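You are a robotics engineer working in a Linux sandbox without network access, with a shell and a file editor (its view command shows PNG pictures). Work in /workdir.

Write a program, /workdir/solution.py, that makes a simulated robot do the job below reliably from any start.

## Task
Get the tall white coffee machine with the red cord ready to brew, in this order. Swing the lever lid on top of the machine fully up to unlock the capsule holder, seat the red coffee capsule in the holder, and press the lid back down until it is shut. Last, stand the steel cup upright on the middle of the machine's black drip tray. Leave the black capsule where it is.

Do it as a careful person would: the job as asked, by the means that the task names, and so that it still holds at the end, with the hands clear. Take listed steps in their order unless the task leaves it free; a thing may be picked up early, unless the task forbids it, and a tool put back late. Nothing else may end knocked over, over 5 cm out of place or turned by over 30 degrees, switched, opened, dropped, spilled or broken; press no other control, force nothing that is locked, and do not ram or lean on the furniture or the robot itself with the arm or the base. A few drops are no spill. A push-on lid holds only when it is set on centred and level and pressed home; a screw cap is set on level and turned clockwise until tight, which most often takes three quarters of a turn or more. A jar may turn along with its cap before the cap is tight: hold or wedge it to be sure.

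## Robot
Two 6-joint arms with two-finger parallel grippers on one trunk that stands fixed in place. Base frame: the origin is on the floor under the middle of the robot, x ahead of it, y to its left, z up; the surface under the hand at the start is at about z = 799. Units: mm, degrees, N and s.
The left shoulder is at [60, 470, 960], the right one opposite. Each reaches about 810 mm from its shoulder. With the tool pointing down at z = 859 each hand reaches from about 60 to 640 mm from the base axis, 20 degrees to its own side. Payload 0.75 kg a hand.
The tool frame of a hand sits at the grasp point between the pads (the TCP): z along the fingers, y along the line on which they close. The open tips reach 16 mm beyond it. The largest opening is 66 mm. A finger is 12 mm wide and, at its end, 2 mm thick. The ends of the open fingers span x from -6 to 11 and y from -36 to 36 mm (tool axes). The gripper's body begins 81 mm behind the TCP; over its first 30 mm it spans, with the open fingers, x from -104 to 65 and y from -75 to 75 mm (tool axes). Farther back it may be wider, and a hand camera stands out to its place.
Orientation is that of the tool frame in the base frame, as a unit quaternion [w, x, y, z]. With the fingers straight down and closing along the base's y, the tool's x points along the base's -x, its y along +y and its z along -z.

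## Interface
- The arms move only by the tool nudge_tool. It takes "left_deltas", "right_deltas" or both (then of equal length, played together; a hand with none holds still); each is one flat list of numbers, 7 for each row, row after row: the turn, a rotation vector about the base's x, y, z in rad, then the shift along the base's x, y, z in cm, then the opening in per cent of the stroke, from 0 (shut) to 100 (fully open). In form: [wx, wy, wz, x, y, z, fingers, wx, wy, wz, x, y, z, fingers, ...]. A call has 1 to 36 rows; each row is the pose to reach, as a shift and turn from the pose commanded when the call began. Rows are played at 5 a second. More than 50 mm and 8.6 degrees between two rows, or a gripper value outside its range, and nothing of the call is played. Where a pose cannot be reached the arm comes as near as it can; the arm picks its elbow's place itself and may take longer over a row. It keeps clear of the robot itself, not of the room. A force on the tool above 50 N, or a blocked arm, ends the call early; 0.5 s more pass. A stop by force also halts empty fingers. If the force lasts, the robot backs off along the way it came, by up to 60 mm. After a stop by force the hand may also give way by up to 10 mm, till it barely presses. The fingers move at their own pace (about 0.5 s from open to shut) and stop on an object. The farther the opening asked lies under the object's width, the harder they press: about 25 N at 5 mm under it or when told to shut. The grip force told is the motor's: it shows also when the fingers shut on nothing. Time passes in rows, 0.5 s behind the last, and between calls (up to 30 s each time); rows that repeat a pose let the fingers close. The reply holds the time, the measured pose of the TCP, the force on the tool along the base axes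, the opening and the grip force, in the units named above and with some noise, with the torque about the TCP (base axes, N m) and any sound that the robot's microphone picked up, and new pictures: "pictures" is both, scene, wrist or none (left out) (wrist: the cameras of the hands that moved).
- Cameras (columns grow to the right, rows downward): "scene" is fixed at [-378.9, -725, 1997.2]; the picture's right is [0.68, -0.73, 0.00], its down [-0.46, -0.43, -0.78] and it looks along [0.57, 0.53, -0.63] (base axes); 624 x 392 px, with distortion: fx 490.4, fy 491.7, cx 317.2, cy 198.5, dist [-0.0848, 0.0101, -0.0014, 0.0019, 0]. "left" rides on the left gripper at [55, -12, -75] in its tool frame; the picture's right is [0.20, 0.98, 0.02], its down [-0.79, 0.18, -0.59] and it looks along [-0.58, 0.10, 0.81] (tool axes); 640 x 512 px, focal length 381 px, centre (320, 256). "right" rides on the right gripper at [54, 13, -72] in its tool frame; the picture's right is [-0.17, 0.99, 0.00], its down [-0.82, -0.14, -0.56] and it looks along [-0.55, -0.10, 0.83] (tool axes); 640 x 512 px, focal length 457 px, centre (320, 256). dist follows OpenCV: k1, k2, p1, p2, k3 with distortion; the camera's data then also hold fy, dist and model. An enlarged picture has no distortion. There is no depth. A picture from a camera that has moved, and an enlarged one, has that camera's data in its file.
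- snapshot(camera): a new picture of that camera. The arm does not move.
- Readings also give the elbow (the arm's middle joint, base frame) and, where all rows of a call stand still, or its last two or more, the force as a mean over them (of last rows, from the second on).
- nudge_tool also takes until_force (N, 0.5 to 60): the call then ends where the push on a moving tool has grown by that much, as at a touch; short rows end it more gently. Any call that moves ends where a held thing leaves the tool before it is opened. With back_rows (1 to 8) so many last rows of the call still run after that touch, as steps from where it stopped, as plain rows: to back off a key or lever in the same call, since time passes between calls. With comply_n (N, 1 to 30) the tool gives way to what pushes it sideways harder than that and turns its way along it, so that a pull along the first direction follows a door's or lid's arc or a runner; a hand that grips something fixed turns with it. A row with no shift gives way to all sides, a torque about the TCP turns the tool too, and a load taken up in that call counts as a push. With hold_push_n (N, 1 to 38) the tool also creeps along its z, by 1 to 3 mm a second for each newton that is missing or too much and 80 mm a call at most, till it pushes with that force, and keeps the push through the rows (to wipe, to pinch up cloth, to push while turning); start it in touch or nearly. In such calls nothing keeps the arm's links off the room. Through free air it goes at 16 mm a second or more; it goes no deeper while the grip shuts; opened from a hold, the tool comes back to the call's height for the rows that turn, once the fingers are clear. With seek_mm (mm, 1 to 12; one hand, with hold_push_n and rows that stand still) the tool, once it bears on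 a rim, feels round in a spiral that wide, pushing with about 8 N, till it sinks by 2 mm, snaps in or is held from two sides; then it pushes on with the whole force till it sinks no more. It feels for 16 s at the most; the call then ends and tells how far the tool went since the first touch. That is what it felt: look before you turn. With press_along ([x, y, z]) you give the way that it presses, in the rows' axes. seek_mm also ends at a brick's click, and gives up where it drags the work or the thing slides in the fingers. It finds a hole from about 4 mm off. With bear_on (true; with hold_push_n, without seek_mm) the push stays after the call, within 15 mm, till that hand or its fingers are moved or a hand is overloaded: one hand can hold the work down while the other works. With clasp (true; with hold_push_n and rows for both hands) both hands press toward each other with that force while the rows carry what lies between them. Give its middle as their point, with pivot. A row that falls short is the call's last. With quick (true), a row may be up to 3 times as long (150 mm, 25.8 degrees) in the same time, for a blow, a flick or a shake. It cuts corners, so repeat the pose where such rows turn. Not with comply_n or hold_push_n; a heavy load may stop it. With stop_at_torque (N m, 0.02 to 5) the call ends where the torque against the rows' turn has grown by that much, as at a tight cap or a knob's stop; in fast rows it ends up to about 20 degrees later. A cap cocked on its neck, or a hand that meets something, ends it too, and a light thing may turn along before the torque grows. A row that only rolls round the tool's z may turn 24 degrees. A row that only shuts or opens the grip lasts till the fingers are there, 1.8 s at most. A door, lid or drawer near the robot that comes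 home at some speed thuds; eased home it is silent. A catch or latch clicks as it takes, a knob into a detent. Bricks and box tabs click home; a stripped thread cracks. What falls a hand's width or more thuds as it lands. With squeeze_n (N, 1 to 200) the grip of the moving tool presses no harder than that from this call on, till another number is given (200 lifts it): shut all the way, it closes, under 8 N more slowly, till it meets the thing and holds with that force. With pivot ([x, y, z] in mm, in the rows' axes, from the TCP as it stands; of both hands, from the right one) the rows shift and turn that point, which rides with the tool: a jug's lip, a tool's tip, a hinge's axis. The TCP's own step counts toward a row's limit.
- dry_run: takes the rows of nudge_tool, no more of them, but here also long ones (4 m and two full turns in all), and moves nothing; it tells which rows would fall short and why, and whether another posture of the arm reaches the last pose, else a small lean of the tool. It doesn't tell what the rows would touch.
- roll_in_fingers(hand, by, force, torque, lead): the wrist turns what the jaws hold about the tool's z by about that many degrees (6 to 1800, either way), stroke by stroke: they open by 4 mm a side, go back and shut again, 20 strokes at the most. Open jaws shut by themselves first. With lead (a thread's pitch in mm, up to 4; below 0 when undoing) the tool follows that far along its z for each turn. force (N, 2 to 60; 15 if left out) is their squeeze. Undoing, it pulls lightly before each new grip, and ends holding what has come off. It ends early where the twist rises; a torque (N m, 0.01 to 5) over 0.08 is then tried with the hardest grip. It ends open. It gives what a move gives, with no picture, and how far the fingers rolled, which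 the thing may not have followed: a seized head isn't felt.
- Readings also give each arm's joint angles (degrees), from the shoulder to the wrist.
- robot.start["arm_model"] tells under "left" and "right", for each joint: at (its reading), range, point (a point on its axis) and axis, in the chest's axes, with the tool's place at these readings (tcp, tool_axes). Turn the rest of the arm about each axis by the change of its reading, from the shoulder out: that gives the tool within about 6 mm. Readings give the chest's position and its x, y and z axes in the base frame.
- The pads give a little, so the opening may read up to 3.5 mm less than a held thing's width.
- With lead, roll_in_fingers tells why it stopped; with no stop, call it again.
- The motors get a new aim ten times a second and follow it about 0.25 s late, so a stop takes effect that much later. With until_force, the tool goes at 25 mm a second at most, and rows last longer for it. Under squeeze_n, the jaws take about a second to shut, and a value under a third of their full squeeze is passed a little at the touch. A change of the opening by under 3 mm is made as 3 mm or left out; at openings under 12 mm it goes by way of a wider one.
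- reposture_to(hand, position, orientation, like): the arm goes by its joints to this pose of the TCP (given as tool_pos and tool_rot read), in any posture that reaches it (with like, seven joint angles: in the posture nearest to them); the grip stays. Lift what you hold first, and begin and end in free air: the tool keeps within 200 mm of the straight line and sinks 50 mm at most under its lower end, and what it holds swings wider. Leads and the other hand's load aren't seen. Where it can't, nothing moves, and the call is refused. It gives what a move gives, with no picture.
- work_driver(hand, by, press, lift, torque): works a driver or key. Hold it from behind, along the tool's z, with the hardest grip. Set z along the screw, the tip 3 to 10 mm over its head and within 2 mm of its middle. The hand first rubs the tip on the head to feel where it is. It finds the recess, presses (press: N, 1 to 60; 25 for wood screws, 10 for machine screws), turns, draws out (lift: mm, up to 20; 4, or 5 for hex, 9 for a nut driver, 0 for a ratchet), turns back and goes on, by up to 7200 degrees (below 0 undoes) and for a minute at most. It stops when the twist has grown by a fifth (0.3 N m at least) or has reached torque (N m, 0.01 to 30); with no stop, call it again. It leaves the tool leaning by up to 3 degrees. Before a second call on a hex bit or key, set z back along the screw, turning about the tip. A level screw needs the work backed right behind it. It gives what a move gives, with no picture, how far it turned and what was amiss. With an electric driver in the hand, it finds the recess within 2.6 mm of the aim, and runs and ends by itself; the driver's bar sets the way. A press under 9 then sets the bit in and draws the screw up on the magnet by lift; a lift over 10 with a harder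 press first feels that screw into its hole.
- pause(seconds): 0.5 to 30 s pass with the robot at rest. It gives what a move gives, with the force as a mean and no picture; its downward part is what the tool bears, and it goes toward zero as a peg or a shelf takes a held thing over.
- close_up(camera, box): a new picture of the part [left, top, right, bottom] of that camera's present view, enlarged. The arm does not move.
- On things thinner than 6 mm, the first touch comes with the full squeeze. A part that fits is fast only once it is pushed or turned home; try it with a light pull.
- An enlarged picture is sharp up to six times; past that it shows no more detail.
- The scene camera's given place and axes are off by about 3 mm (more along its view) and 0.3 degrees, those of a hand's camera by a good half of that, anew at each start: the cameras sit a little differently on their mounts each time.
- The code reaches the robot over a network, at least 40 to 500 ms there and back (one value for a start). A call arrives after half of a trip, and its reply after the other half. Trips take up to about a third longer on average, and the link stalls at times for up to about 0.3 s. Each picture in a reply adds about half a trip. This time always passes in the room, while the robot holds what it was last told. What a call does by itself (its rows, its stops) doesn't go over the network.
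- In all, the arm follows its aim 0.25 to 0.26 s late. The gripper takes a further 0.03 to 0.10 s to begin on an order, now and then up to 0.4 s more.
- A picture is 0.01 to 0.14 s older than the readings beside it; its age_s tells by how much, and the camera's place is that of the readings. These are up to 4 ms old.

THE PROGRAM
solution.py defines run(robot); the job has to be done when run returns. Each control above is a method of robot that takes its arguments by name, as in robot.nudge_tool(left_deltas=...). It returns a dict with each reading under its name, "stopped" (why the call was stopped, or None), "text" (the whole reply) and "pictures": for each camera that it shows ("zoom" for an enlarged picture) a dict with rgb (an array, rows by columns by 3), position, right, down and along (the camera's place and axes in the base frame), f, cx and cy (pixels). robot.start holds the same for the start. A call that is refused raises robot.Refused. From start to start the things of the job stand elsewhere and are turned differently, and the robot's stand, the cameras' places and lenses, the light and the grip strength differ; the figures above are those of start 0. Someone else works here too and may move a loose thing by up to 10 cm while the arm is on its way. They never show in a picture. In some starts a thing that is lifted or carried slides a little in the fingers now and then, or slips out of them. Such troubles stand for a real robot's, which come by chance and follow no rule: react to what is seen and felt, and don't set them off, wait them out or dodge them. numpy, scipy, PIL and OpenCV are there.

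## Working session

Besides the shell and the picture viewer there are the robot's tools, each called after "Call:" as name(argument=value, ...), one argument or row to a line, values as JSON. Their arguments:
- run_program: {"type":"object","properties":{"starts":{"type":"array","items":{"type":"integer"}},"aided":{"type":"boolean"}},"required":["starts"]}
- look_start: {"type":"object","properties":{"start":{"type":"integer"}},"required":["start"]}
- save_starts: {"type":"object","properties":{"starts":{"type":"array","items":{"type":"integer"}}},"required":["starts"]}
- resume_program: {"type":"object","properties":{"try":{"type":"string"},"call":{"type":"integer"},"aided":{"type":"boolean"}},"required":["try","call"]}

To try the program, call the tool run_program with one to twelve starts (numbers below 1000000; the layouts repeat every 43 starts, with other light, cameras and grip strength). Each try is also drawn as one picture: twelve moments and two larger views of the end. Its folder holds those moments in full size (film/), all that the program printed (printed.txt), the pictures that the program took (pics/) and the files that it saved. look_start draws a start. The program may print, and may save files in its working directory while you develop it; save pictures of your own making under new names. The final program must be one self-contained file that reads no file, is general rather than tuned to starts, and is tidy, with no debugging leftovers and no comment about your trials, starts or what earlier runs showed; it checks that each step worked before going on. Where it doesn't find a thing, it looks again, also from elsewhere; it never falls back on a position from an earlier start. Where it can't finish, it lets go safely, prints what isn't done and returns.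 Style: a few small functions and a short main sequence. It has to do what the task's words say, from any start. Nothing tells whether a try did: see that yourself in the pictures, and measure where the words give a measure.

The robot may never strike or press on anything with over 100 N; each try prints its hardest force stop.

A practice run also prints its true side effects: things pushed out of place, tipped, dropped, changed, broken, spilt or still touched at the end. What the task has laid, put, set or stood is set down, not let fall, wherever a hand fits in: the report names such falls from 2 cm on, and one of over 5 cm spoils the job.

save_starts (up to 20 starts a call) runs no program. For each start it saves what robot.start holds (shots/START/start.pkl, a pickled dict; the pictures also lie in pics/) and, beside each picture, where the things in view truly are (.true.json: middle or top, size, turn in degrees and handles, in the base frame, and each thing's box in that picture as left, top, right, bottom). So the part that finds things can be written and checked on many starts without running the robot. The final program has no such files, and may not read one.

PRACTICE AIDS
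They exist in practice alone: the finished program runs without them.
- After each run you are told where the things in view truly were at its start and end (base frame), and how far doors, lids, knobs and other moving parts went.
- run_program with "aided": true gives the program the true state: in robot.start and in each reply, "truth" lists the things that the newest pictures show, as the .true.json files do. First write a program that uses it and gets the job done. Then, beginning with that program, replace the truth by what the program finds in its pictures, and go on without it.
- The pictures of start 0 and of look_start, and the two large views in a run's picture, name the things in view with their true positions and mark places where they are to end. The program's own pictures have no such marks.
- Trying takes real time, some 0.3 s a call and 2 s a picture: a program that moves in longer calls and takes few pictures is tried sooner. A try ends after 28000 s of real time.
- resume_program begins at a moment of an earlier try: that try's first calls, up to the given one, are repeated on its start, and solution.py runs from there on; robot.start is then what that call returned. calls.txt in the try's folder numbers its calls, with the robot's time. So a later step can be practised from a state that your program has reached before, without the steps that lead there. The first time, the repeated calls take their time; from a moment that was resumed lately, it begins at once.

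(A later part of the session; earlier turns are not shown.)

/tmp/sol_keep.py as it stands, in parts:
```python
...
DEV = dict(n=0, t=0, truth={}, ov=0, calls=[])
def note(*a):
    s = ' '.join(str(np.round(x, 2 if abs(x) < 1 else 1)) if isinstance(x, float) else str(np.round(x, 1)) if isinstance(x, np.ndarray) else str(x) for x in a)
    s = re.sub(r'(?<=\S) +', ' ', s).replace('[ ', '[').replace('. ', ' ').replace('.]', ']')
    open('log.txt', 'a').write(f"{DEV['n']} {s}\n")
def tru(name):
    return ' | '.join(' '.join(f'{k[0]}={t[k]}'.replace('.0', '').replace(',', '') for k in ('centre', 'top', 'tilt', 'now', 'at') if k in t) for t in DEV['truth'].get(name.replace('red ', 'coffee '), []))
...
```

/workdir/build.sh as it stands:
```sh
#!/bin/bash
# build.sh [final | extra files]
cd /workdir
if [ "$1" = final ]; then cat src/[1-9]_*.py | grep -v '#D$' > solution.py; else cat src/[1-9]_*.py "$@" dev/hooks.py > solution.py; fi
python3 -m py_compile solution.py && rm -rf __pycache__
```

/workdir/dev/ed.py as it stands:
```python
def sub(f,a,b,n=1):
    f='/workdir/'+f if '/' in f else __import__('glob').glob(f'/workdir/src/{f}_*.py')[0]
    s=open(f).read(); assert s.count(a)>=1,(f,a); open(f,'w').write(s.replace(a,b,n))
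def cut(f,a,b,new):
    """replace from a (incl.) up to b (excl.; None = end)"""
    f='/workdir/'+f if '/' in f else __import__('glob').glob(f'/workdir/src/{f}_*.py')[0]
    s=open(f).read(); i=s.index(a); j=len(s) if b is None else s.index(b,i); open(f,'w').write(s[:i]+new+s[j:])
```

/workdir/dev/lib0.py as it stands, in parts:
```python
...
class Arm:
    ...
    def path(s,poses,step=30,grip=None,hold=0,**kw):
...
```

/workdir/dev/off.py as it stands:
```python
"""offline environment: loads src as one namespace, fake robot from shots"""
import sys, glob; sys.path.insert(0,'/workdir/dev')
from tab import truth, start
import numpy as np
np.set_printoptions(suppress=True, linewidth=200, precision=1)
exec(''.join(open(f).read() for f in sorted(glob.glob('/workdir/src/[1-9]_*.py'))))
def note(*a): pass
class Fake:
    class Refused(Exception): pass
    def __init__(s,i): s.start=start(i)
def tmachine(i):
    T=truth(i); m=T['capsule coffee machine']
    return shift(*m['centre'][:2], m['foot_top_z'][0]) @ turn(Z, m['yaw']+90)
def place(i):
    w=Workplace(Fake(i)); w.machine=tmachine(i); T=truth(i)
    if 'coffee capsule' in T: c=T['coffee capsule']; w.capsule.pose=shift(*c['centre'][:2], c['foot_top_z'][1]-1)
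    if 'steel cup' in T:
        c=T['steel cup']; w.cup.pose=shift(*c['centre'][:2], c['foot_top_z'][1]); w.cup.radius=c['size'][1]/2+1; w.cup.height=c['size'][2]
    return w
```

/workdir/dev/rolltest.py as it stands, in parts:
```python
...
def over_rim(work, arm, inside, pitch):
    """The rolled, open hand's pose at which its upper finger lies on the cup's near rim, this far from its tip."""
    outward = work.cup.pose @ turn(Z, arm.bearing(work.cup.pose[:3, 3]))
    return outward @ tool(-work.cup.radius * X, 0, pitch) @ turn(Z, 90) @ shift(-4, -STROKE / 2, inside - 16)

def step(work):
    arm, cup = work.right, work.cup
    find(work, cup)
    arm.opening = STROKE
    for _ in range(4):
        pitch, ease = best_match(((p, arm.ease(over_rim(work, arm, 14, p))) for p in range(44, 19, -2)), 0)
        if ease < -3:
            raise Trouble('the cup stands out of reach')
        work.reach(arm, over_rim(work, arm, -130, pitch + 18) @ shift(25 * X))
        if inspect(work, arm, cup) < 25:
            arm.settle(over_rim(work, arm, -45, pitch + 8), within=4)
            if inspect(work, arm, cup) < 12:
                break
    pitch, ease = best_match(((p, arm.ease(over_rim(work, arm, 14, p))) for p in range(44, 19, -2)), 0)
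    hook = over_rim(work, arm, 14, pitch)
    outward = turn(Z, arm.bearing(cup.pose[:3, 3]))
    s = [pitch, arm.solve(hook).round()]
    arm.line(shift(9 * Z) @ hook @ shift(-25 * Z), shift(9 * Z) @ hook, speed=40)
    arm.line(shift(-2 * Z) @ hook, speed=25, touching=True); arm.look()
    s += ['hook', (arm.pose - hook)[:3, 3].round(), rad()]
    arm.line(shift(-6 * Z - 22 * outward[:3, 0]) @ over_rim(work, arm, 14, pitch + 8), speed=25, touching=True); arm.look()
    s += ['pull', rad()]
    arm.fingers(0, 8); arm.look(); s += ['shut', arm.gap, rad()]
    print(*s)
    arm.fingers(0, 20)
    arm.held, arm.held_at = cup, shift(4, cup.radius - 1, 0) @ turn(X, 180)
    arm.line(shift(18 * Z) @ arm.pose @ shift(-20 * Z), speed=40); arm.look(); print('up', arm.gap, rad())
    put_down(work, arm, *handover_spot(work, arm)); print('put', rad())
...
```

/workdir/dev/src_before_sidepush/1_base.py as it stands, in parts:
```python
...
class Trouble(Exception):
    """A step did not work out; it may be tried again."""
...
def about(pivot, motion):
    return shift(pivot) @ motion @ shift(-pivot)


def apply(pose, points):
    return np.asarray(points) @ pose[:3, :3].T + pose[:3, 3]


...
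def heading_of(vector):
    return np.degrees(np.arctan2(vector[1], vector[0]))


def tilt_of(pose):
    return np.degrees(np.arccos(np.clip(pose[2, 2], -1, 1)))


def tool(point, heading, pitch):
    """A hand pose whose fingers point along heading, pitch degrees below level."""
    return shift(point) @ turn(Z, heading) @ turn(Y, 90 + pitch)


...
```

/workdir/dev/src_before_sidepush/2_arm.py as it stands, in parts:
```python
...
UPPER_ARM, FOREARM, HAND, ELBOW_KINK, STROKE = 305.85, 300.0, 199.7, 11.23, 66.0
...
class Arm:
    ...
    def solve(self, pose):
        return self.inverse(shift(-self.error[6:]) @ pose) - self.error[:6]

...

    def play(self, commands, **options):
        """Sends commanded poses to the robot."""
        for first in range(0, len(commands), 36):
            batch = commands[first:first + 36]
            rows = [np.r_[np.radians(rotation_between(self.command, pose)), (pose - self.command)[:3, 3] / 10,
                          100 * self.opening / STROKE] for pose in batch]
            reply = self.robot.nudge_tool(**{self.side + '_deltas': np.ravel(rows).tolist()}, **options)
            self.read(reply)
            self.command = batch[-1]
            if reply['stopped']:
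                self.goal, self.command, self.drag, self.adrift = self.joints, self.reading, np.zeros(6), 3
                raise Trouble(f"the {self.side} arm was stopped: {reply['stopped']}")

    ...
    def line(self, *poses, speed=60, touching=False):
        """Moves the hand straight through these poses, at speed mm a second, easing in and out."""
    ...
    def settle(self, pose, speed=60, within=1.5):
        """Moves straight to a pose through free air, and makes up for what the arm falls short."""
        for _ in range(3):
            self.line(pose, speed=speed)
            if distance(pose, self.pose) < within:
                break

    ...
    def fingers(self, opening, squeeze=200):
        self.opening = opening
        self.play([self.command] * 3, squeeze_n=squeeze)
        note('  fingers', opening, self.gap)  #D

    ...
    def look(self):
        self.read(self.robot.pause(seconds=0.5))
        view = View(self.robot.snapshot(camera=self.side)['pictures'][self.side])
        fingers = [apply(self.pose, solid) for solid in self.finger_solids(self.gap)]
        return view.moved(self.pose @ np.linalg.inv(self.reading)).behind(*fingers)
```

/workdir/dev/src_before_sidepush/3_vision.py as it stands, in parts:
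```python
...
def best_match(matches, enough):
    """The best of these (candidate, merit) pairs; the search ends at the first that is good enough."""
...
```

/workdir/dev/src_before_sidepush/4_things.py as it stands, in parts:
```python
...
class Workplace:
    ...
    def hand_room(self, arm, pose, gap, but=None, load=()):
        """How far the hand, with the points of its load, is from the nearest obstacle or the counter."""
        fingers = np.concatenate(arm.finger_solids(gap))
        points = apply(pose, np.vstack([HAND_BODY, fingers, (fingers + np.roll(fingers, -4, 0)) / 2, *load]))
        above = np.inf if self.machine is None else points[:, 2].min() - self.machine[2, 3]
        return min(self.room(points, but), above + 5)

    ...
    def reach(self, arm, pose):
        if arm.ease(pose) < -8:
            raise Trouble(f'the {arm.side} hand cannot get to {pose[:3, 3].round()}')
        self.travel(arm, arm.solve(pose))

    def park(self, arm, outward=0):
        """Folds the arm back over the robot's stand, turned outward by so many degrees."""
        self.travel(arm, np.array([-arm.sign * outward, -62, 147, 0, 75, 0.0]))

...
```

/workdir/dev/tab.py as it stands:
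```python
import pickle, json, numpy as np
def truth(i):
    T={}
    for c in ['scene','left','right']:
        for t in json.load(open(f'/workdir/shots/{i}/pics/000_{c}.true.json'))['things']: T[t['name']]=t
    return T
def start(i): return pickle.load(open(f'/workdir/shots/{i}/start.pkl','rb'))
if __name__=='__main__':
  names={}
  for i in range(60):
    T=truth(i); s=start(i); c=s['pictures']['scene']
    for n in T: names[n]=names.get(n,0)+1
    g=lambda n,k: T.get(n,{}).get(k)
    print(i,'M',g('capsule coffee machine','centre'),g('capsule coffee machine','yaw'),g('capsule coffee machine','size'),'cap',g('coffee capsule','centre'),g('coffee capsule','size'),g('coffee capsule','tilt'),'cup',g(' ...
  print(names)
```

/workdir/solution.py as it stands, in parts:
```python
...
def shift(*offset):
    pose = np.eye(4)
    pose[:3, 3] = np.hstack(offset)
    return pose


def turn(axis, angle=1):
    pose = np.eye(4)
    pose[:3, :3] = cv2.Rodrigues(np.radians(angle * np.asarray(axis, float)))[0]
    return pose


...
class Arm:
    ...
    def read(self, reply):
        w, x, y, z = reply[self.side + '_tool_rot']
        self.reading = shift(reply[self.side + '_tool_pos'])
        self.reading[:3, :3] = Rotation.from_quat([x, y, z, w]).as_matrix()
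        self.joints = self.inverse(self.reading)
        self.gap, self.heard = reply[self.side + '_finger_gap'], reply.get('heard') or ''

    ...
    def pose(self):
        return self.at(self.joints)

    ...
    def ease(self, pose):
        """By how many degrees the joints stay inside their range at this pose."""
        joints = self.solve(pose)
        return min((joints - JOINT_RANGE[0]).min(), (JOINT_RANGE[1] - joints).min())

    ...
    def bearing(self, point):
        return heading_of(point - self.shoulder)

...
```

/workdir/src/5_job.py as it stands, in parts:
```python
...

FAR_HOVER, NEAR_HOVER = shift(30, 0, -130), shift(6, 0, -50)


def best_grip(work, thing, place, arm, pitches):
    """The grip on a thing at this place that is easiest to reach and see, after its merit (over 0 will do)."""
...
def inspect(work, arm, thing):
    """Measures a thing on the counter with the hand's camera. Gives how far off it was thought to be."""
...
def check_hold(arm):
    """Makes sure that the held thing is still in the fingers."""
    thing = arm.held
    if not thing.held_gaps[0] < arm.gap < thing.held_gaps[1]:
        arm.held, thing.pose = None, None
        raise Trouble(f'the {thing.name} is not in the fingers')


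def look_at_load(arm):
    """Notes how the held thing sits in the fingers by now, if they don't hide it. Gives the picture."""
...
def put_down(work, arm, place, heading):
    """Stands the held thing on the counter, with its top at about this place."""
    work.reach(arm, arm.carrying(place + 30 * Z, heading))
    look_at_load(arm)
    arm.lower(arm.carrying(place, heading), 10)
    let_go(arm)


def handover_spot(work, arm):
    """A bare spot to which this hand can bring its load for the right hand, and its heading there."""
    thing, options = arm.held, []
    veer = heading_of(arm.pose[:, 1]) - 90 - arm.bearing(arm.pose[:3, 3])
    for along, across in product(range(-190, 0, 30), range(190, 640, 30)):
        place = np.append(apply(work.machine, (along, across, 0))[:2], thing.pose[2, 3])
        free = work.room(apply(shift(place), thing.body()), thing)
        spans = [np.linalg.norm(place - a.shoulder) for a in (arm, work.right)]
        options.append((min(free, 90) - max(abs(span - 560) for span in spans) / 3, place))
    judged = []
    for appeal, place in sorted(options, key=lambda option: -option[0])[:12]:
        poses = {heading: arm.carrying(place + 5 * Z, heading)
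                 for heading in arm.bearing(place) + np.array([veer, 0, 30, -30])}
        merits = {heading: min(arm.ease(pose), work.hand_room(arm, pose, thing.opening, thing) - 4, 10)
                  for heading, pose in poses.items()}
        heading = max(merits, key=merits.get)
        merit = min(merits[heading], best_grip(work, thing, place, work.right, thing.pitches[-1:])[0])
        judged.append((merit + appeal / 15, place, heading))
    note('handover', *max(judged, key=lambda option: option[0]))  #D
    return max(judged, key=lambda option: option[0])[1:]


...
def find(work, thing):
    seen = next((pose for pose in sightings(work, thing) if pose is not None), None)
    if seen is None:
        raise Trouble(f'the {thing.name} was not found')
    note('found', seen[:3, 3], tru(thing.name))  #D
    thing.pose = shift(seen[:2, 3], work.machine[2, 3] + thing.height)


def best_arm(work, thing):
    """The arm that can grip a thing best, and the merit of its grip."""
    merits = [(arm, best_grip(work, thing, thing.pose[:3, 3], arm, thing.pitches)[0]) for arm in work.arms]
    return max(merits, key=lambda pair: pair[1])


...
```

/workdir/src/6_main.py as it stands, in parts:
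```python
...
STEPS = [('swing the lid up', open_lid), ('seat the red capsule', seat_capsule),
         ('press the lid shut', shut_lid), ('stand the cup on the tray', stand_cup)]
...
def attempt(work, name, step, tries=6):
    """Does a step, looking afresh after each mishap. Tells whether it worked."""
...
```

View /workdir/runs/048_start405/film.png

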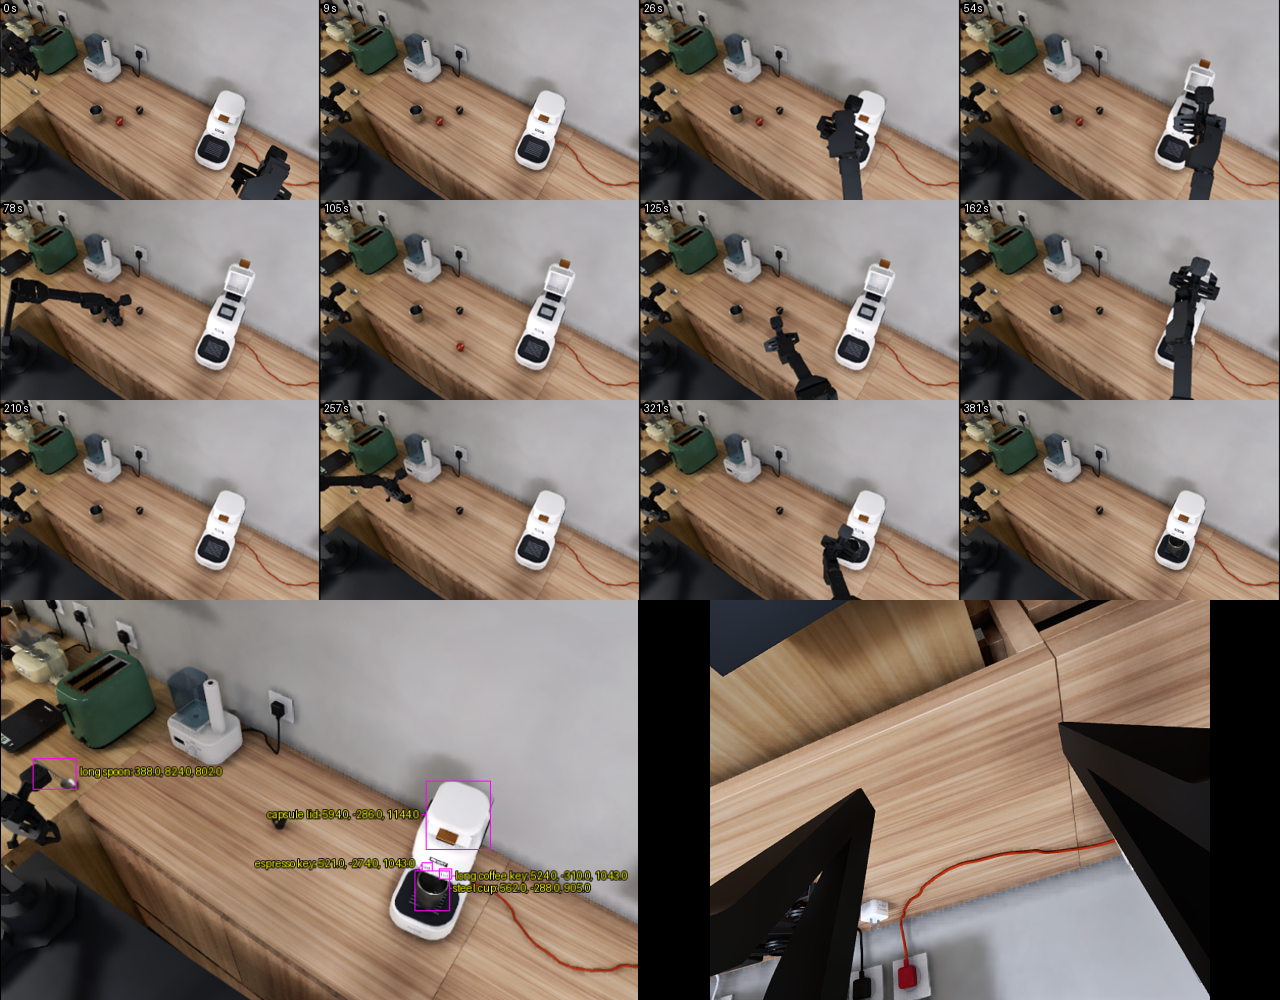

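```bash
cd /workdir && cp solution.py dev/final_048.py && sed -i 's/if ease < -3:/if ease < -16:/' dev/rolltest.py && sed -i 's/^    find(work, cup)$/    find(work, cup); print("found", cup.pose[:3,3].round(), rad())/' dev/rolltest.py && ./build.sh dev/rolltest.py && python3 - <<'E'
import sys; sys.path.insert(0,'dev')
from off import *
exec(open('dev/rolltest.py').read().split('def step')[0])
w=place(41); a=w.right
print(w.cup.pose[:3,3], w.cup.radius, a.shoulder)
p0=w.cup.pose.copy(); u=turn(Z,a.bearing(p0[:3,3]))[:3,0]
for d in (-70,-50,-30,-15,0,5,10,15):
    w.cup.pose=shift(d*u)@p0
    print(d,[(p,round(a.ease(over_rim(w,a,14,p)))) for p in range(56,11,-4)])
E
```

```text
[ 828. -182.  879.] 36.5 [  59.9 -470.1  960.2]
-70 [(56, 13), (52, 16), (48, 15), (44, 8), (40, 1), (36, -6), (32, -12), (28, -25), (24, -28), (20, -29), (16, -29), (12, -29)]
-50 [(56, 4), (52, 9), (48, 12), (44, 13), (40, 5), (36, -2), (32, -8), (28, -13), (24, -27), (20, -28), (16, -29), (12, -29)]
-30 [(56, -15), (52, -15), (48, 4), (44, 7), (40, 9), (36, 3), (32, -4), (28, -10), (24, -21), (20, -27), (16, -28), (12, -29)]
-15 [(56, -15), (52, -15), (48, -15), (44, -2), (40, 3), (36, 5), (32, 1), (28, -6), (24, -12), (20, -25), (16, -28), (12, -29)]
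0 [(56, -15), (52, -15), (48, -15), (44, -15), (40, -15), (36, -3), (32, 0), (28, -1), (24, -7), (20, -13), (16, -26), (12, -28)]
5 [(56, -15), (52, -15), (48, -15), (44, -15), (40, -15), (36, -15), (32, -3), (28, -2), (24, -5), (20, -12), (16, -24), (12, -27)]
10 [(56, -15), (52, -15), (48, -15), (44, -15), (40, -15), (36, -15), (32, -10), (28, -5), (24, -4), (20, -9), (16, -13), (12, -27)]
15 [(56, -15), (52, -15), (48, -15), (44, -15), (40, -15), (36, -15), (32, -15), (28, -11), (24, -7), (20, -7), (16, -12), (12, -24)]
```

Call:
run_program(
  starts=[127,170,213,256],
  aided=true,
)

```text
start 127: the program ran to its end; ended at 82 s after 53 calls; force stops 0; side effects: none; picture: runs/049_start127/film.png
truly, at the start (base frame, mm): capsule lid middle [471.0, -782.0, 1138.0], turned to -0.0 degrees (shut 0.0, open 100.0); coffee capsule middle [730.0, -304.0, 808.0], turned -58.0 degrees; capsule holder top [467.0, -780.0, 1099.0], turned -120.0 degrees; steel cup middle [828.0, -182.0, 837.0], turned 159.0 degrees; coffee machine drip tray top [444.0, -767.0, 861.0], turned -120.0 degrees; long coffee key middle [400.0, -762.0, 1037.0], slid to -0.0 (shut 0.0, open 2.0); espresso key middle [418.0, -731.0, 1037.0], slid to -0.0 (shut 0.0, open 2.0); capsule coffee machine middle [510.0, -805.0, 956.0], turned -120.0 degrees
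truly, at the end (base frame, mm): capsule lid middle [471.0, -782.0, 1138.0], turned to -0.0 degrees (shut 0.0, open 100.0); coffee capsule middle [730.0, -304.0, 808.0], turned -58.0 degrees; steel cup middle [594.0, -581.0, 837.0], turned 116.0 degrees; coffee machine drip tray top [444.0, -767.0, 861.0], turned -120.0 degrees; espresso key middle [418.0, -731.0, 1037.0], slid to -0.0 (shut 0.0, open 2.0); long coffee key middle [400.0, -762.0, 1037.0], slid to -0.0 (shut 0.0, open 2.0)
truly, parts that move: capsule lid turns from 0 (shut) to 100 (open) degrees: -0 at the start, -0 to -0 on the way, -0 at the end; long coffee key slides from 0 (shut) to 2 (open) mm: -0 at the start, -0 to -0 on the way, -0 at the end; espresso key slides from 0 (shut) to 2 (open) mm: -0 at the start, -0 to -0 on the way, -0 at the end; humidifier mist dial turns from 0 (shut) to 120 (open) degrees: 0 at the start, 0 to 0 on the way, 0 at the end; long counter near door turns from 0 (shut) to 100 (open) degrees: 0 at the start, 0 to 0 on the way, 0 at the end
found [ 830. -181.  878.] (820.2, 837.0, 0)
28 [19. 69. 34.  7. 16. 85.] hook [1. 0. 1.] (819.9, 837.0, 1) pull (807.8, 842.0, 15) shut 2.9 (796.2, 856.0, 50)
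up 2.7 (778.2, 881.0, 49)
put (545.4, 837.0, 0)
The machine is ready to brew.

start 170: the program ran to its end; ended at 86 s after 55 calls; force stops 0; side effects: none; picture: runs/049_start170/film.png
truly, at the start (base frame, mm): capsule lid middle [471.0, -782.0, 1138.0], turned to -0.0 degrees (shut 0.0, open 100.0); coffee capsule middle [730.0, -304.0, 808.0], turned -58.0 degrees; steel cup middle [828.0, -182.0, 837.0], turned 159.0 degrees; coffee machine drip tray top [444.0, -767.0, 861.0], turned -120.0 degrees; long coffee key middle [400.0, -762.0, 1037.0], slid to -0.0 (shut 0.0, open 2.0); espresso key middle [418.0, -731.0, 1037.0], slid to -0.0 (shut 0.0, open 2.0); capsule coffee machine middle [510.0, -805.0, 956.0], turned -120.0 degrees
truly, at the end (base frame, mm): capsule lid middle [471.0, -782.0, 1138.0], turned to -0.0 degrees (shut 0.0, open 100.0); coffee capsule middle [730.0, -304.0, 808.0], turned -58.0 degrees; steel cup middle [600.0, -566.0, 837.0], turned 128.0 degrees; coffee machine drip tray top [444.0, -767.0, 861.0], turned -120.0 degrees
truly, parts that move: capsule lid turns from 0 (shut) to 100 (open) degrees: -0 at the start, -0 to -0 on the way, -0 at the end; long coffee key slides from 0 (shut) to 2 (open) mm: -0 at the start, -0 to -0 on the way, -0 at the end; espresso key slides from 0 (shut) to 2 (open) mm: -0 at the start, -0 to -0 on the way, -0 at the end; humidifier mist dial turns from 0 (shut) to 120 (open) degrees: 0 at the start, 0 to 0 on the way, 0 at the end; long counter near door turns from 0 (shut) to 100 (open) degrees: 0 at the start, 0 to 0 on the way, 0 at the end
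found [ 828. -186.  874.] (820.2, 837.0, 0)
30 [20. 67. 35.  4. 18. 89.] hook [ 0. -0.  0.] (820.2, 837.0, 0) pull (808.5, 841.0, 10) shut 4.6 (795.5, 853.0, 47)
up 4.6 (778.1, 877.0, 46)
put (548.5, 837.0, 0)
The machine is ready to brew.

start 213: the program ran to its end; ended at 84 s after 52 calls; force stops 0; side effects: none; picture: runs/049_start213/film.png
truly, at the start (base frame, mm): capsule lid middle [471.0, -782.0, 1138.0], turned to -0.0 degrees (shut 0.0, open 100.0); coffee capsule middle [730.0, -304.0, 808.0], turned -58.0 degrees; steel cup middle [828.0, -182.0, 837.0], turned 159.0 degrees; coffee machine drip tray top [444.0, -767.0, 861.0], turned -120.0 degrees; long coffee key middle [400.0, -762.0, 1037.0], slid to -0.0 (shut 0.0, open 2.0); espresso key middle [418.0, -731.0, 1037.0], slid to -0.0 (shut 0.0, open 2.0); capsule coffee machine middle [510.0, -805.0, 956.0], turned -120.0 degrees
truly, at the end (base frame, mm): capsule lid middle [471.0, -782.0, 1138.0], turned to -0.0 degrees (shut 0.0, open 100.0); coffee capsule middle [730.0, -304.0, 808.0], turned -58.0 degrees; steel cup middle [582.0, -592.0, 837.0], turned 120.0 degrees; coffee machine drip tray top [444.0, -767.0, 861.0], turned -120.0 degrees; espresso key middle [418.0, -731.0, 1037.0], slid to -0.0 (shut 0.0, open 2.0); long coffee key middle [400.0, -762.0, 1037.0], slid to -0.0 (shut 0.0, open 2.0)
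truly, parts that move: capsule lid turns from 0 (shut) to 100 (open) degrees: -0 at the start, -0 to -0 on the way, -0 at the end; long coffee key slides from 0 (shut) to 2 (open) mm: -0 at the start, -0 to -0 on the way, -0 at the end; espresso key slides from 0 (shut) to 2 (open) mm: -0 at the start, -0 to -0 on the way, -0 at the end; humidifier mist dial turns from 0 (shut) to 120 (open) degrees: 0 at the start, 0 to 0 on the way, 0 at the end; long counter near door turns from 0 (shut) to 100 (open) degrees: 0 at the start, 0 to 0 on the way, 0 at the end
found [ 839. -181.  877.] (820.2, 837.0, 0)
26 [19. 70. 33.  4. 13. 89.] hook [-0. -0. -0.] (820.2, 837.0, 0) pull (806.9, 840.0, 9) shut 3.8 (804.0, 862.0, 53)
up 3.5 (786.8, 891.0, 53)
put (536.1, 837.0, 0)
The machine is ready to brew.

start 256: the program ran to its end; ended at 102 s after 53 calls; force stops 0; side effects: none; picture: runs/049_start256/film.png
truly, at the start (base frame, mm): capsule lid middle [471.0, -782.0, 1138.0], turned to -0.0 degrees (shut 0.0, open 100.0); coffee capsule middle [730.0, -304.0, 808.0], turned -58.0 degrees; steel cup middle [828.0, -182.0, 837.0], turned 159.0 degrees; coffee machine drip tray top [444.0, -767.0, 861.0], turned -120.0 degrees; long coffee key middle [400.0, -762.0, 1037.0], slid to -0.0 (shut 0.0, open 2.0); espresso key middle [418.0, -731.0, 1037.0], slid to -0.0 (shut 0.0, open 2.0); capsule coffee machine middle [510.0, -805.0, 956.0], turned -120.0 degrees
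truly, at the end (base frame, mm): capsule lid middle [471.0, -782.0, 1138.0], turned to -0.0 degrees (shut 0.0, open 100.0); coffee capsule middle [730.0, -304.0, 808.0], turned -58.0 degrees; steel cup middle [597.0, -570.0, 837.0], turned 123.0 degrees; coffee machine drip tray top [444.0, -767.0, 861.0], turned -120.0 degrees; espresso key middle [418.0, -731.0, 1037.0], slid to -0.0 (shut 0.0, open 2.0); long coffee key middle [400.0, -762.0, 1037.0], slid to -0.0 (shut 0.0, open 2.0)
truly, parts that move: capsule lid turns from 0 (shut) to 100 (open) degrees: -0 at the start, -0 to -0 on the way, -0 at the end; long coffee key slides from 0 (shut) to 2 (open) mm: -0 at the start, -0 to -0 on the way, -0 at the end; espresso key slides from 0 (shut) to 2 (open) mm: -0 at the start, -0 to -0 on the way, -0 at the end; humidifier mist dial turns from 0 (shut) to 120 (open) degrees: 0 at the start, 0 to 0 on the way, 0 at the end; long counter near door turns from 0 (shut) to 100 (open) degrees: 0 at the start, 0 to 0 on the way, 0 at the end
found [ 827. -181.  868.] (820.2, 837.0, 0)
28 [19. 69. 34.  5. 16. 88.] hook [ 2. -0.  1.] (820.2, 837.0, 0) pull (809.5, 842.0, 14) shut 8.3 (795.4, 846.0, 32)
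up 4.1 (779.5, 884.0, 49)
put (546.2, 837.0, 0)
The machine is ready to brew.
```

```bash
cd /workdir && python3 - <<'E'
import sys; sys.path.insert(0,'dev')
from off import *
w=place(41); a=w.right; w.capsule.pose=None
p0=w.cup.pose.copy(); u=turn(Z,a.bearing(p0[:3,3]))[:3,0]
for d in range(-140,-50,10):
    w.cup.pose=shift(d*u)@p0
    print(820+d, round(np.linalg.norm(w.cup.pose[:3,3]-a.shoulder)), round(best_grip(w,w.cup,w.cup.pose[:3,3],a,w.cup.pitches)[0],1), round(best_grip(w,w.cup,w.cup.pose[:3,3],a,w.cup.pitches[-1:])[0],1))
E
./lg 213 'inspect' -m | tail -32; grep -n '#D$' src/*.py | wc -l; sed -n '/^def pick_up/,/^def let_go/p' src/5_job.py
```

```text
680 685 11.3 11.7
690 695 11.3 11.7
700 705 10.9 11.7
710 715 10.9 11.7
720 725 9.1 9.9
730 735 5.3 0.6
740 745 3.3 -13.0
750 755 -13.0 -13.0
760 765 -13.0 -13.0
26 inspect steel cup [844.5 -182 880.2] (array([847.5, -182.8, 879.6]), np.float64(0.8)) c=[828 -182 837] t=0 a=26
26   correct r [0 0 -2.4 -0.4 0.7 0 ] -> [0.1 0.9 0.1 -1.7 -1.5 -1.4 10.9 4.5 11.3]
27   mv r 12 [799.3 -205.9 858.3] e [0.2 -0.4 -0.8] q [19 69 33 3 14 90] F [-25 -6 4] 66.1
28   mv r 6 [798.9 -205.9 849.8] e [-0.3 -0.3 1.7] q [19 70 33 3 14 90] F [-30 -8 6] 66.1
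31   mv r 9 [775.7 -214 851 ] e [0.9 0.3 4.3] q [19 63 43 3 18 90] F [30 11 -7] 66.1
34   fingers 0 3.8
37   fingers 0 3.5
38   mv r 9 [761.1 -222.4 890.6] e [0.4 -1.6 1.1] q [19 54 53 1 18 92] F [29 10 -7] 3.5
40 handover 16.0 [601.2 -589.4 878.9] -102.3
40  travel right [(1, 2)] -2.2
41   mv r 1 [762.3 -223.9 924.4] e [0.6 -1.4 3.8] q [19 52 51 0 22 93] F [-3 -1 -9] 3.5
42   mv r 20 [566.3 -586.7 975.1] e [-0 -0.7 1.2] q [-14 31 61 2 88 90] F [24 -6 0] 3.5
43   mv r 6 [563.6 -585.7 906.9] e [-1.6 -0.1 -2 ] q [-14 34 70 2 78 90] F [4 -1 6] 3.5
45 hold 3.5 [4 36 0] False c=[581 -592 855] t=4 a=45
46   mv r 6 [564.2 -585.7 889.9] e [-1 -0.1 1 ] q [-14 35 72 2 75 90] F [4 -1 4] 3.5
47   mv r 1 [564.9 -585.8 889.1] e [-0.4 -0.2 2.7] q [-14 35 72 2 74 90] F [4 -2 7] 3.5
48   mv r 1 [565.4 -585.9 888.6] e [0.1 -0.3 4.7] q [-14 35 72 2 74 90] F [5 -2 9] 3.5
49   mv r 1 [564.1 -585.9 888.7] e [-1.3 0 0.1] q [-14 35 72 2 74 90] F [-13 3 -5] 3.5
49 PUT 9.8 [1 2.7 4.7]
49 release c=[582 -592 838] t=3 a=49
50   fingers 50 50.0
51   mv r 12 [564.5 -586.6 959.5] e [0 -0.3 0.7] q [-14 32 63 2 86 90] F [-2 0 -8] 50.0
51 released c=[582 -592 837] t=0 a=51
51 DONE t
51  travel left [(0, 0)] -3.2
51  travel left [(0, 0)] -3.2
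51  travel left [(0, 0)] -3.2
51  travel right [(0, 0)] -2.0
52   mv r 20 [206 -470.5 1003.8] e [-0.6 0.3 1.1] q [1 -62 147 -1 75 1] F [5 -2 9] 50.0
52  travel right [(0, 0)] -12.2
52  travel right [(0, 0)] -12.2
52 END t 83.7
36
def pick_up(work, arm, thing, pitches):
    arm.opening = thing.opening
    for _ in range(4):
        merit, grip = best_grip(work, thing, thing.pose[:3, 3], arm, pitches)
        note('PICK', arm.side, thing.name, merit, heading_of(grip[:, 2]) - arm.bearing(thing.pose[:3, 3]), tilt_of(grip) - 90)  #D
        if merit < -10:
            raise Trouble(f'no hand can get at the {thing.name}')
        work.reach(arm, thing.pose @ grip @ FAR_HOVER)
        if inspect(work, arm, thing) < 25:
            arm.settle(thing.pose @ grip @ NEAR_HOVER, speed=90, within=4)
            if inspect(work, arm, thing) < 12:
                break
    else:
        raise Trouble(f'the {thing.name} does not keep its place')
    arm.line(thing.pose @ grip @ shift(-30 * Z))
    arm.settle(thing.pose @ grip, speed=40, within=2)
    arm.fingers(0, thing.squeeze)
    arm.held, arm.held_at = thing, np.linalg.inv(arm.pose) @ thing.pose
    arm.line(shift(18 * Z) @ arm.pose, speed=40)
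    look_at_load(arm)


def let_go(arm):
```

View /workdir/runs/049_start213/film.png

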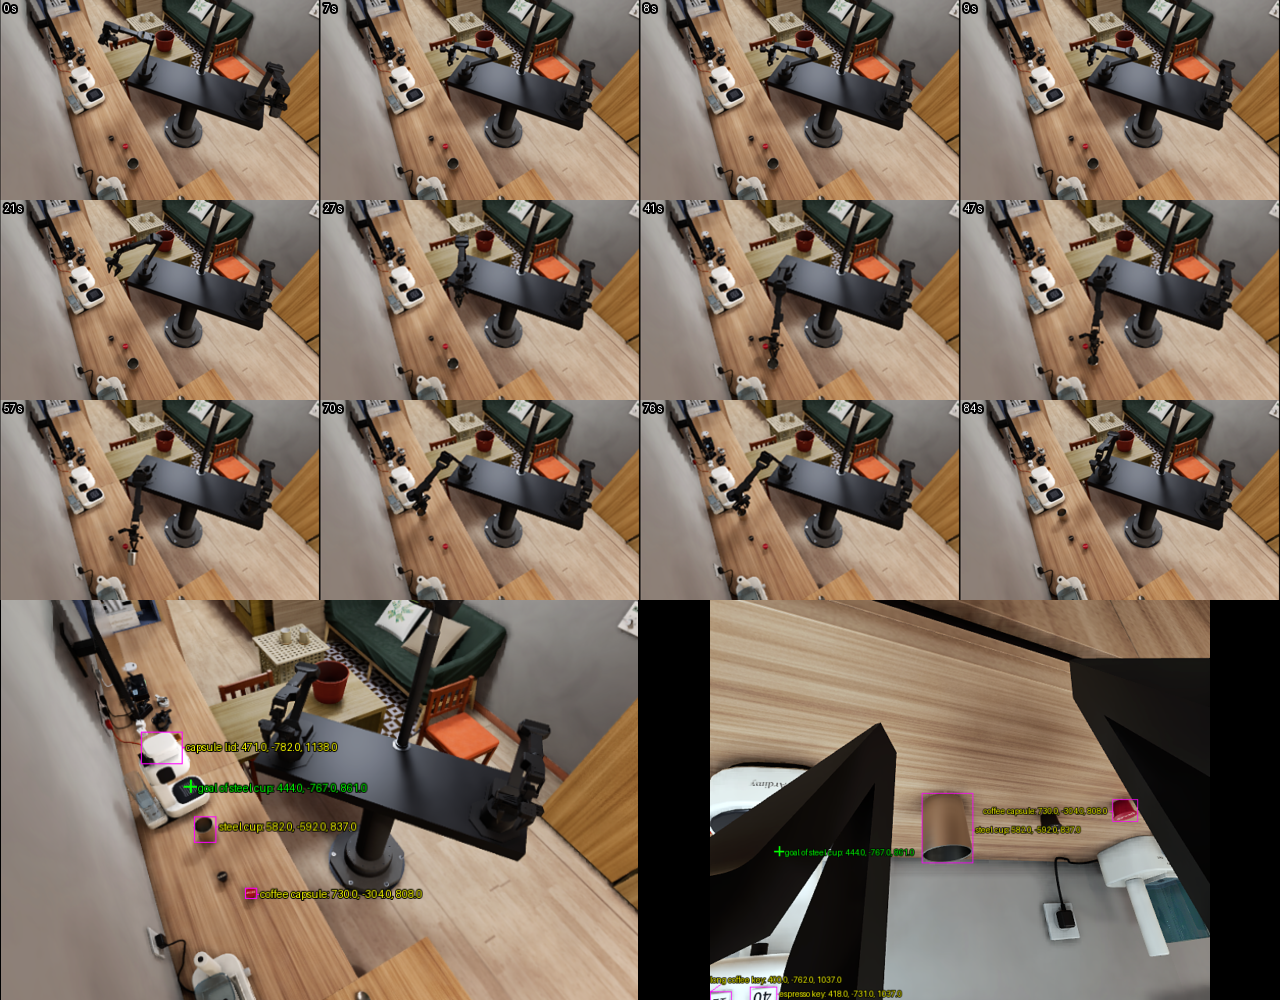

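```bash
cd /workdir && for s in 127 170 256; do ./lg $s | grep -e PUT -e 'release c'; done
python3 - <<'E'
import sys; sys.path.insert(0,'dev')
from ed import *
cut('5','def pick_up','def let_go','''def close_in(work, arm, thing, choose_grip, steeper=0):
    """Brings the hand near a thing, measuring it from afar and from close by. Gives the grip chosen for it."""
    for _ in range(4):
        grip = choose_grip()
        work.reach(arm, thing.pose @ grip @ turn(X, steeper) @ FAR_HOVER)
        if inspect(work, arm, thing) < 25:
            arm.settle(thing.pose @ grip @ turn(X, steeper / 2) @ NEAR_HOVER, speed=90, within=4)
            if inspect(work, arm, thing) < 12:
                return grip
    raise Trouble(f'the {thing.name} does not keep its place')


def pick_up(work, arm, thing, pitches):
    def choose_grip():
        merit, best = best_grip(work, thing, thing.pose[:3, 3], arm, pitches)
        note('PICK', arm.side, thing.name, merit, heading_of(best[:, 2]) - arm.bearing(thing.pose[:3, 3]), tilt_of(best) - 90)  #D
        if merit < -10:
            raise Trouble(f'no hand can get at the {thing.name}')
        return best

    arm.opening = thing.opening
    grip = close_in(work, arm, thing, choose_grip)
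    arm.line(thing.pose @ grip @ shift(-30 * Z))
    arm.settle(thing.pose @ grip, speed=40, within=2)
    arm.fingers(0, thing.squeeze)
    arm.held, arm.held_at = thing, np.linalg.inv(arm.pose) @ thing.pose
    arm.line(shift(18 * Z) @ arm.pose, speed=40)
    look_at_load(arm)


def best_hook(work, arm):
    """The rolled, open hand's pose in the cup's frame with its upper finger over the near rim, and its merit."""
    def judged(veer, pitch):
        rim = turn(Z, arm.bearing(cup.pose[:3, 3]) + veer) @ tool(-cup.radius * X, 0, pitch)
        hook = rim @ turn(Z, 90) @ shift(-HOOK_POINT)
        room = work.hand_room(arm, cup.pose @ hook, STROKE, cup)
        return hook, min(arm.ease(cup.pose @ hook), room - 8) - (pitch + abs(veer)) / 100

    cup = work.cup
    return best_match((judged(*option) for option in product((0, 15, -15, 30, -30), range(44, 23, -2))), 0)


def hook_cup(work, arm):
    """Picks up the cup at arm's length: one finger tips it towards the hand, which then pinches its wall."""
    cup, arm.opening = work.cup, STROKE
    close_in(work, arm, cup, lambda: best_hook(work, arm)[0], steeper=18)
    hook, merit = best_hook(work, arm)
    note('HOOK', merit, tilt_of(hook) - 90, arm.span(cup.pose[:3, 3]), arm.solve(cup.pose @ hook))  #D
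    if merit < -6:
        raise Trouble(f'the {cup.name} stands out of reach')
    hooked, outward = cup.pose @ hook, turn(Z, heading_of(hook[:, 2]))[:3, 0]
    arm.line(shift(9 * Z) @ hooked @ shift(-25 * Z), shift(9 * Z) @ hooked, speed=40)
    tipped = shift(-7 * Z - 23 * outward) @ hooked @ about(HOOK_POINT, turn(X, 12))
    arm.line(shift(-3 * Z) @ hooked, speed=25, touching=True)
    arm.line(tipped, speed=25, touching=True)
    if DEV['truth']: arm.look(); note('tipped', tru('steel cup'))  #D
    for squeeze in (8, 20):
        arm.fingers(0, squeeze)
    arm.held, arm.held_at = cup, shift(HOOK_POINT[0], cup.radius - 1, 3) @ turn(X, 180)
    arm.line(shift(18 * Z) @ arm.pose @ shift(-20 * Z), speed=40)
    check_hold(arm)


''')
sub('5','FAR_HOVER, NEAR_HOVER = shift(30, 0, -130), shift(6, 0, -50)\n','''FAR_HOVER, NEAR_HOVER = shift(30, 0, -130), shift(6, 0, -50)
HOOK_POINT = np.array([4, STROKE / 2, 2])  # where an open finger bears on the cup's rim, in the tool frame
UPRIGHT_REACH = 732  # from the shoulder; a cup farther off has to be hooked
''')
sub('2','''    def play(self''','''    def span(self, point):
        return np.linalg.norm(point - self.shoulder)

    def play(self''')
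sub('5','spans = [np.linalg.norm(place - a.shoulder) for a in (arm, work.right)]\n        options.append((min(free, 90) - max(abs(span - 560) for span in spans) / 3, place))',
 'options.append((min(free, 90) - max(abs(a.span(place) - 560) for a in (arm, work.right)) / 3, place))')
E
sed -n '/^def best_arm/,/^def carry_to/p' src/5_job.py
```

```text
50 PUT 7.6 [0.7 1.6 2 4.5]
50 release c=[598 -577 840] t=7 a=50
52 PUT 3.9 [-1.6 -0.8 -0.3 2.1 4.4]
52 release c=[600 -566 837] t=0 a=52
50 PUT 5.0 [-1.6 -1.8 -0.2 1.5 4 ]
50 release c=[600 -570 838] t=3 a=50
def best_arm(work, thing):
    """The arm that can grip a thing best, and the merit of its grip."""
    merits = [(arm, best_grip(work, thing, thing.pose[:3, 3], arm, thing.pitches)[0]) for arm in work.arms]
    return max(merits, key=lambda pair: pair[1])


def ferry(work, thing):
    """Moves a thing to a bare spot that suits the right hand."""
    arm, _ = best_arm(work, thing)
    if arm is work.left:
        work.park(work.right)
    pick_up(work, arm, thing, thing.pitches)
    put_down(work, arm, *handover_spot(work, arm))
    work.park(work.left)


def fetch(work, thing):
    """Gets a thing into the right hand. Where that hand can't grip it well, it is first moved or given room."""
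    if thing is not work.cup and (thing.pose is None or work.cup.pose is None):
        with suppress(Trouble):
            find(work, work.cup)
    if thing.pose is None:
        find(work, thing)
    beside_cup = thing is not work.cup and work.cup.pose is not None and distance(thing.pose, work.cup.pose) < 160
    if beside_cup and best_arm(work, thing)[1] < 0:
        ferry(work, work.cup)
    direct, _ = best_grip(work, thing, thing.pose[:3, 3], work.right, thing.pitches[-1:])
    if direct < min(4, best_arm(work, thing)[1] - 1):
        ferry(work, thing)
    pick_up(work, work.right, thing, thing.pitches[-1:])


def carry_to_machine(work, pose):
```

```bash
cd /workdir && python3 - <<'E'
import sys; sys.path.insert(0,'dev')
from ed import *
cut('5','def ferry','def fetch','''def too_far(work, thing):
    """Whether this is the cup, and it stands too far off for either hand to grip it upright."""
    return thing is work.cup and min(arm.span(thing.pose[:3, 3]) for arm in work.arms) > UPRIGHT_REACH


def ferry(work, thing):
    """Moves a thing to a bare spot that suits the right hand."""
    far = too_far(work, thing)
    arm = min(work.arms, key=lambda a: a.span(thing.pose[:3, 3])) if far else best_arm(work, thing)[0]
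    if arm is work.left:
        work.park(work.right)
    if far:
        hook_cup(work, arm)
    else:
        pick_up(work, arm, thing, thing.pitches)
    put_down(work, arm, *handover_spot(work, arm))
    work.park(work.left)


''')
sub('5','    if direct < min(4,','    if too_far(work, thing) or direct < min(4,')
sub('5','UPRIGHT_REACH = 732  # from the shoulder; a cup farther off has to be hooked','UPRIGHT_REACH = 732')
cut('5','def best_hook','def hook_cup','''def best_hook(work, arm):
    """The rolled, open hand's pose in the cup's frame with its upper finger over the near rim, and its merit."""
    def judged(veer, deeper, pitch):
        rim = turn(Z, arm.bearing(cup.pose[:3, 3]) + veer) @ tool(-cup.radius * X, 0, pitch)
        hook = rim @ turn(Z, 90) @ shift(deeper * Z - HOOK_POINT)
        room = work.hand_room(arm, cup.pose @ hook, STROKE, cup)
        return hook, min(arm.ease(cup.pose @ hook) + 3, room - 8) - (pitch + abs(veer)) / 100

    cup, options = work.cup, product((0, 15, -15, 30, -30), (8, 6, 4, 2, 0), range(44, 23, -2))
    return best_match((judged(*option) for option in options), 0)


''')
E
cat dev/cuponly.py; cat > dev/hooktest.py <<'E'
attempt.__defaults__=(3,)
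def step(work):
    if work.cup.pose is None: find(work, work.cup)
    ferry(work, work.cup)
STEPS[:]=[('t', step)]
E
./build.sh dev/hooktest.py; python3 - <<'E'
import sys,time; sys.path.insert(0,'dev')
from off import *
w=place(41); a=w.right; w.capsule.pose=None
p0=w.cup.pose.copy(); u=turn(Z,a.bearing(p0[:3,3]))[:3,0]
for d in list(range(-160,0,20))+[0,5,10,15,20,40,60,100]:
    w.cup.pose=shift(d*u)@p0; t=time.time()
    h,m=best_hook(w,a); P=w.cup.pose@h
    dep=apply(np.linalg.inv(h), -w.cup.radius*turn(Z,heading_of(h[:,2]))[:3,0])[2]
    out=turn(Z, heading_of(h[:, 2]))[:3, 0]
    tip=shift(-7 * Z - 23 * out) @ P @ about(HOOK_POINT, turn(X, 12))
    print(820+d, round(m,1), 'pitch',round(tilt_of(h)-90), 'veer', round(heading_of(h[:,2])-a.bearing(p0[:3,3])), 'in',round(16-dep), 'hover', round(a.ease(P@turn(X,18)@FAR_HOVER)), round(a.ease(P@turn(X,9)@NEAR_HOVER)), round(tilt_of(P@turn(X,18))-90), 'tip', round(a.ease(tip)), round(tilt_of(tip)-90), round(w.hand_room(a,tip,66,w.cup)), 'room near', round(w.hand_room(a,P@turn(X,9)@NEAR_HOVER,66)), round(time.time()-t,2))
E
```

```text
attempt.__defaults__=(2,)
STEPS[:3]=[]
_run0=run
def run(robot):
    for c in ('left','right','scene'):
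        if c not in robot.start['pictures']: robot.start['pictures'][c]=robot.snapshot(camera=c)['pictures'][c]
    _run0(robot)
660 7.1 pitch 44 veer 15 in 22 hover 35 15 62 tip 15 56 28 room near 23 0.03
680 8.8 pitch 44 veer 15 in 22 hover 37 18 62 tip 17 56 28 room near 23 0.03
700 1.6 pitch 44 veer 0 in 22 hover 38 15 62 tip 15 56 28 room near 23 0.0
720 5.1 pitch 44 veer 0 in 22 hover 35 18 62 tip 19 56 28 room near 23 0.0
740 9.0 pitch 44 veer 0 in 22 hover 29 22 62 tip 20 56 28 room near 23 0.0
760 13.5 pitch 44 veer 0 in 22 hover 19 20 62 tip 15 56 28 room near 23 0.0
780 10.6 pitch 44 veer 0 in 22 hover 2 14 62 tip 8 56 28 room near 23 0.0
800 0.1 pitch 44 veer 0 in 22 hover -15 -1 62 tip -15 56 28 room near 23 0.0
820 0.5 pitch 28 veer 0 in 20 hover 22 8 46 tip 3 40 19 room near 25 0.01
825 0.3 pitch 26 veer 0 in 16 hover 18 4 44 tip 4 38 20 room near 29 0.02
830 -1.1 pitch 24 veer 0 in 14 hover 14 1 42 tip 3 36 20 room near 31 0.15
835 -4.3 pitch 24 veer 0 in 14 hover 15 3 42 tip 1 36 20 room near 31 0.16
840 -12.0 pitch 24 veer 0 in 22 hover 17 6 42 tip -11 36 17 room near 23 0.14
860 -12.0 pitch 24 veer 0 in 22 hover 16 -15 42 tip -15 36 17 room near 23 0.15
880 -12.0 pitch 24 veer 0 in 22 hover 0 -15 42 tip -15 36 17 room near 23 0.15
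920 -12.0 pitch 24 veer 0 in 22 hover -15 -15 42 tip -15 36 17 room near 23 0.15
```

```bash
cd /workdir && python3 - <<'E'
import sys; sys.path.insert(0,'dev')
from ed import *
cut('5','def best_hook','def hook_cup','''def best_hook(work, arm):
    """The rolled, open hand's pose in the cup's frame with its upper finger over the near rim, and its merit."""
    def judged(veer, deeper):
        outward, rolled = turn(Z, arm.bearing(cup.pose[:3, 3]) + veer), turn(Z, 90) @ shift(deeper * Z - HOOK_POINT)
        hooks = [outward @ tool(-cup.radius * X, 0, pitch) @ rolled for pitch in range(24, 45, 2)]
        hook = max(hooks, key=lambda pose: arm.ease(cup.pose @ pose))
        return hook, min(arm.ease(cup.pose @ hook) + 3, work.hand_room(arm, cup.pose @ hook, STROKE, cup) - 8)

    cup, options = work.cup, product((0, 15, -15, 30, -30), (8, 6, 4, 2, 0))
    return best_match((judged(*option) for option in options), 0)


''')
E
./build.sh dev/hooktest.py; python3 - <<'E'
import sys,time; sys.path.insert(0,'dev')
from off import *
w=place(41); a=w.right; w.capsule.pose=None
p0=w.cup.pose.copy(); u=turn(Z,a.bearing(p0[:3,3]))[:3,0]
for d in list(range(-120,-20,20))+[-20,-10,0,5,10,15,20,40,60,100]:
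    w.cup.pose=shift(d*u)@p0; t=time.time()
    h,m=best_hook(w,a); P=w.cup.pose@h
    dep=apply(np.linalg.inv(h), -w.cup.radius*turn(Z,heading_of(h[:,2]))[:3,0])[2]
    out=turn(Z, heading_of(h[:, 2]))[:3, 0]
    tip=shift(-7 * Z - 23 * out) @ P @ about(HOOK_POINT, turn(X, 12))
    print(820+d, round(m,1), 'pitch',round(tilt_of(h)-90), 'veer', round(heading_of(h[:,2])-a.bearing(p0[:3,3])), 'in',round(16-dep), 'hover', round(a.ease(P@turn(X,18)@FAR_HOVER)), round(a.ease(P@turn(X,9)@NEAR_HOVER)), 'tip', round(a.ease(tip)))
E
```

```text
700 2.0 pitch 44 veer 0 in 22 hover 38 15 tip 15
720 5.5 pitch 44 veer 0 in 22 hover 35 18 tip 19
740 9.4 pitch 44 veer 0 in 22 hover 29 22 tip 20
760 14.0 pitch 44 veer 0 in 22 hover 19 20 tip 15
780 12.1 pitch 40 veer 0 in 22 hover 20 17 tip 11
800 7.2 pitch 34 veer 0 in 22 hover 25 15 tip 7
810 4.1 pitch 30 veer 0 in 22 hover 25 10 tip 6
820 0.0 pitch 26 veer 0 in 22 hover 17 4 tip 3
825 0.6 pitch 26 veer 0 in 16 hover 18 4 tip 4
830 -0.8 pitch 24 veer 0 in 14 hover 14 1 tip 3
835 -4.1 pitch 24 veer 0 in 14 hover 15 3 tip 1
840 -11.8 pitch 24 veer 0 in 22 hover 17 6 tip -11
860 -11.8 pitch 24 veer 0 in 22 hover 16 -15 tip -15
880 -11.8 pitch 24 veer 0 in 22 hover 0 -15 tip -15
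920 -11.8 pitch 24 veer 0 in 22 hover -15 -15 tip -15
```

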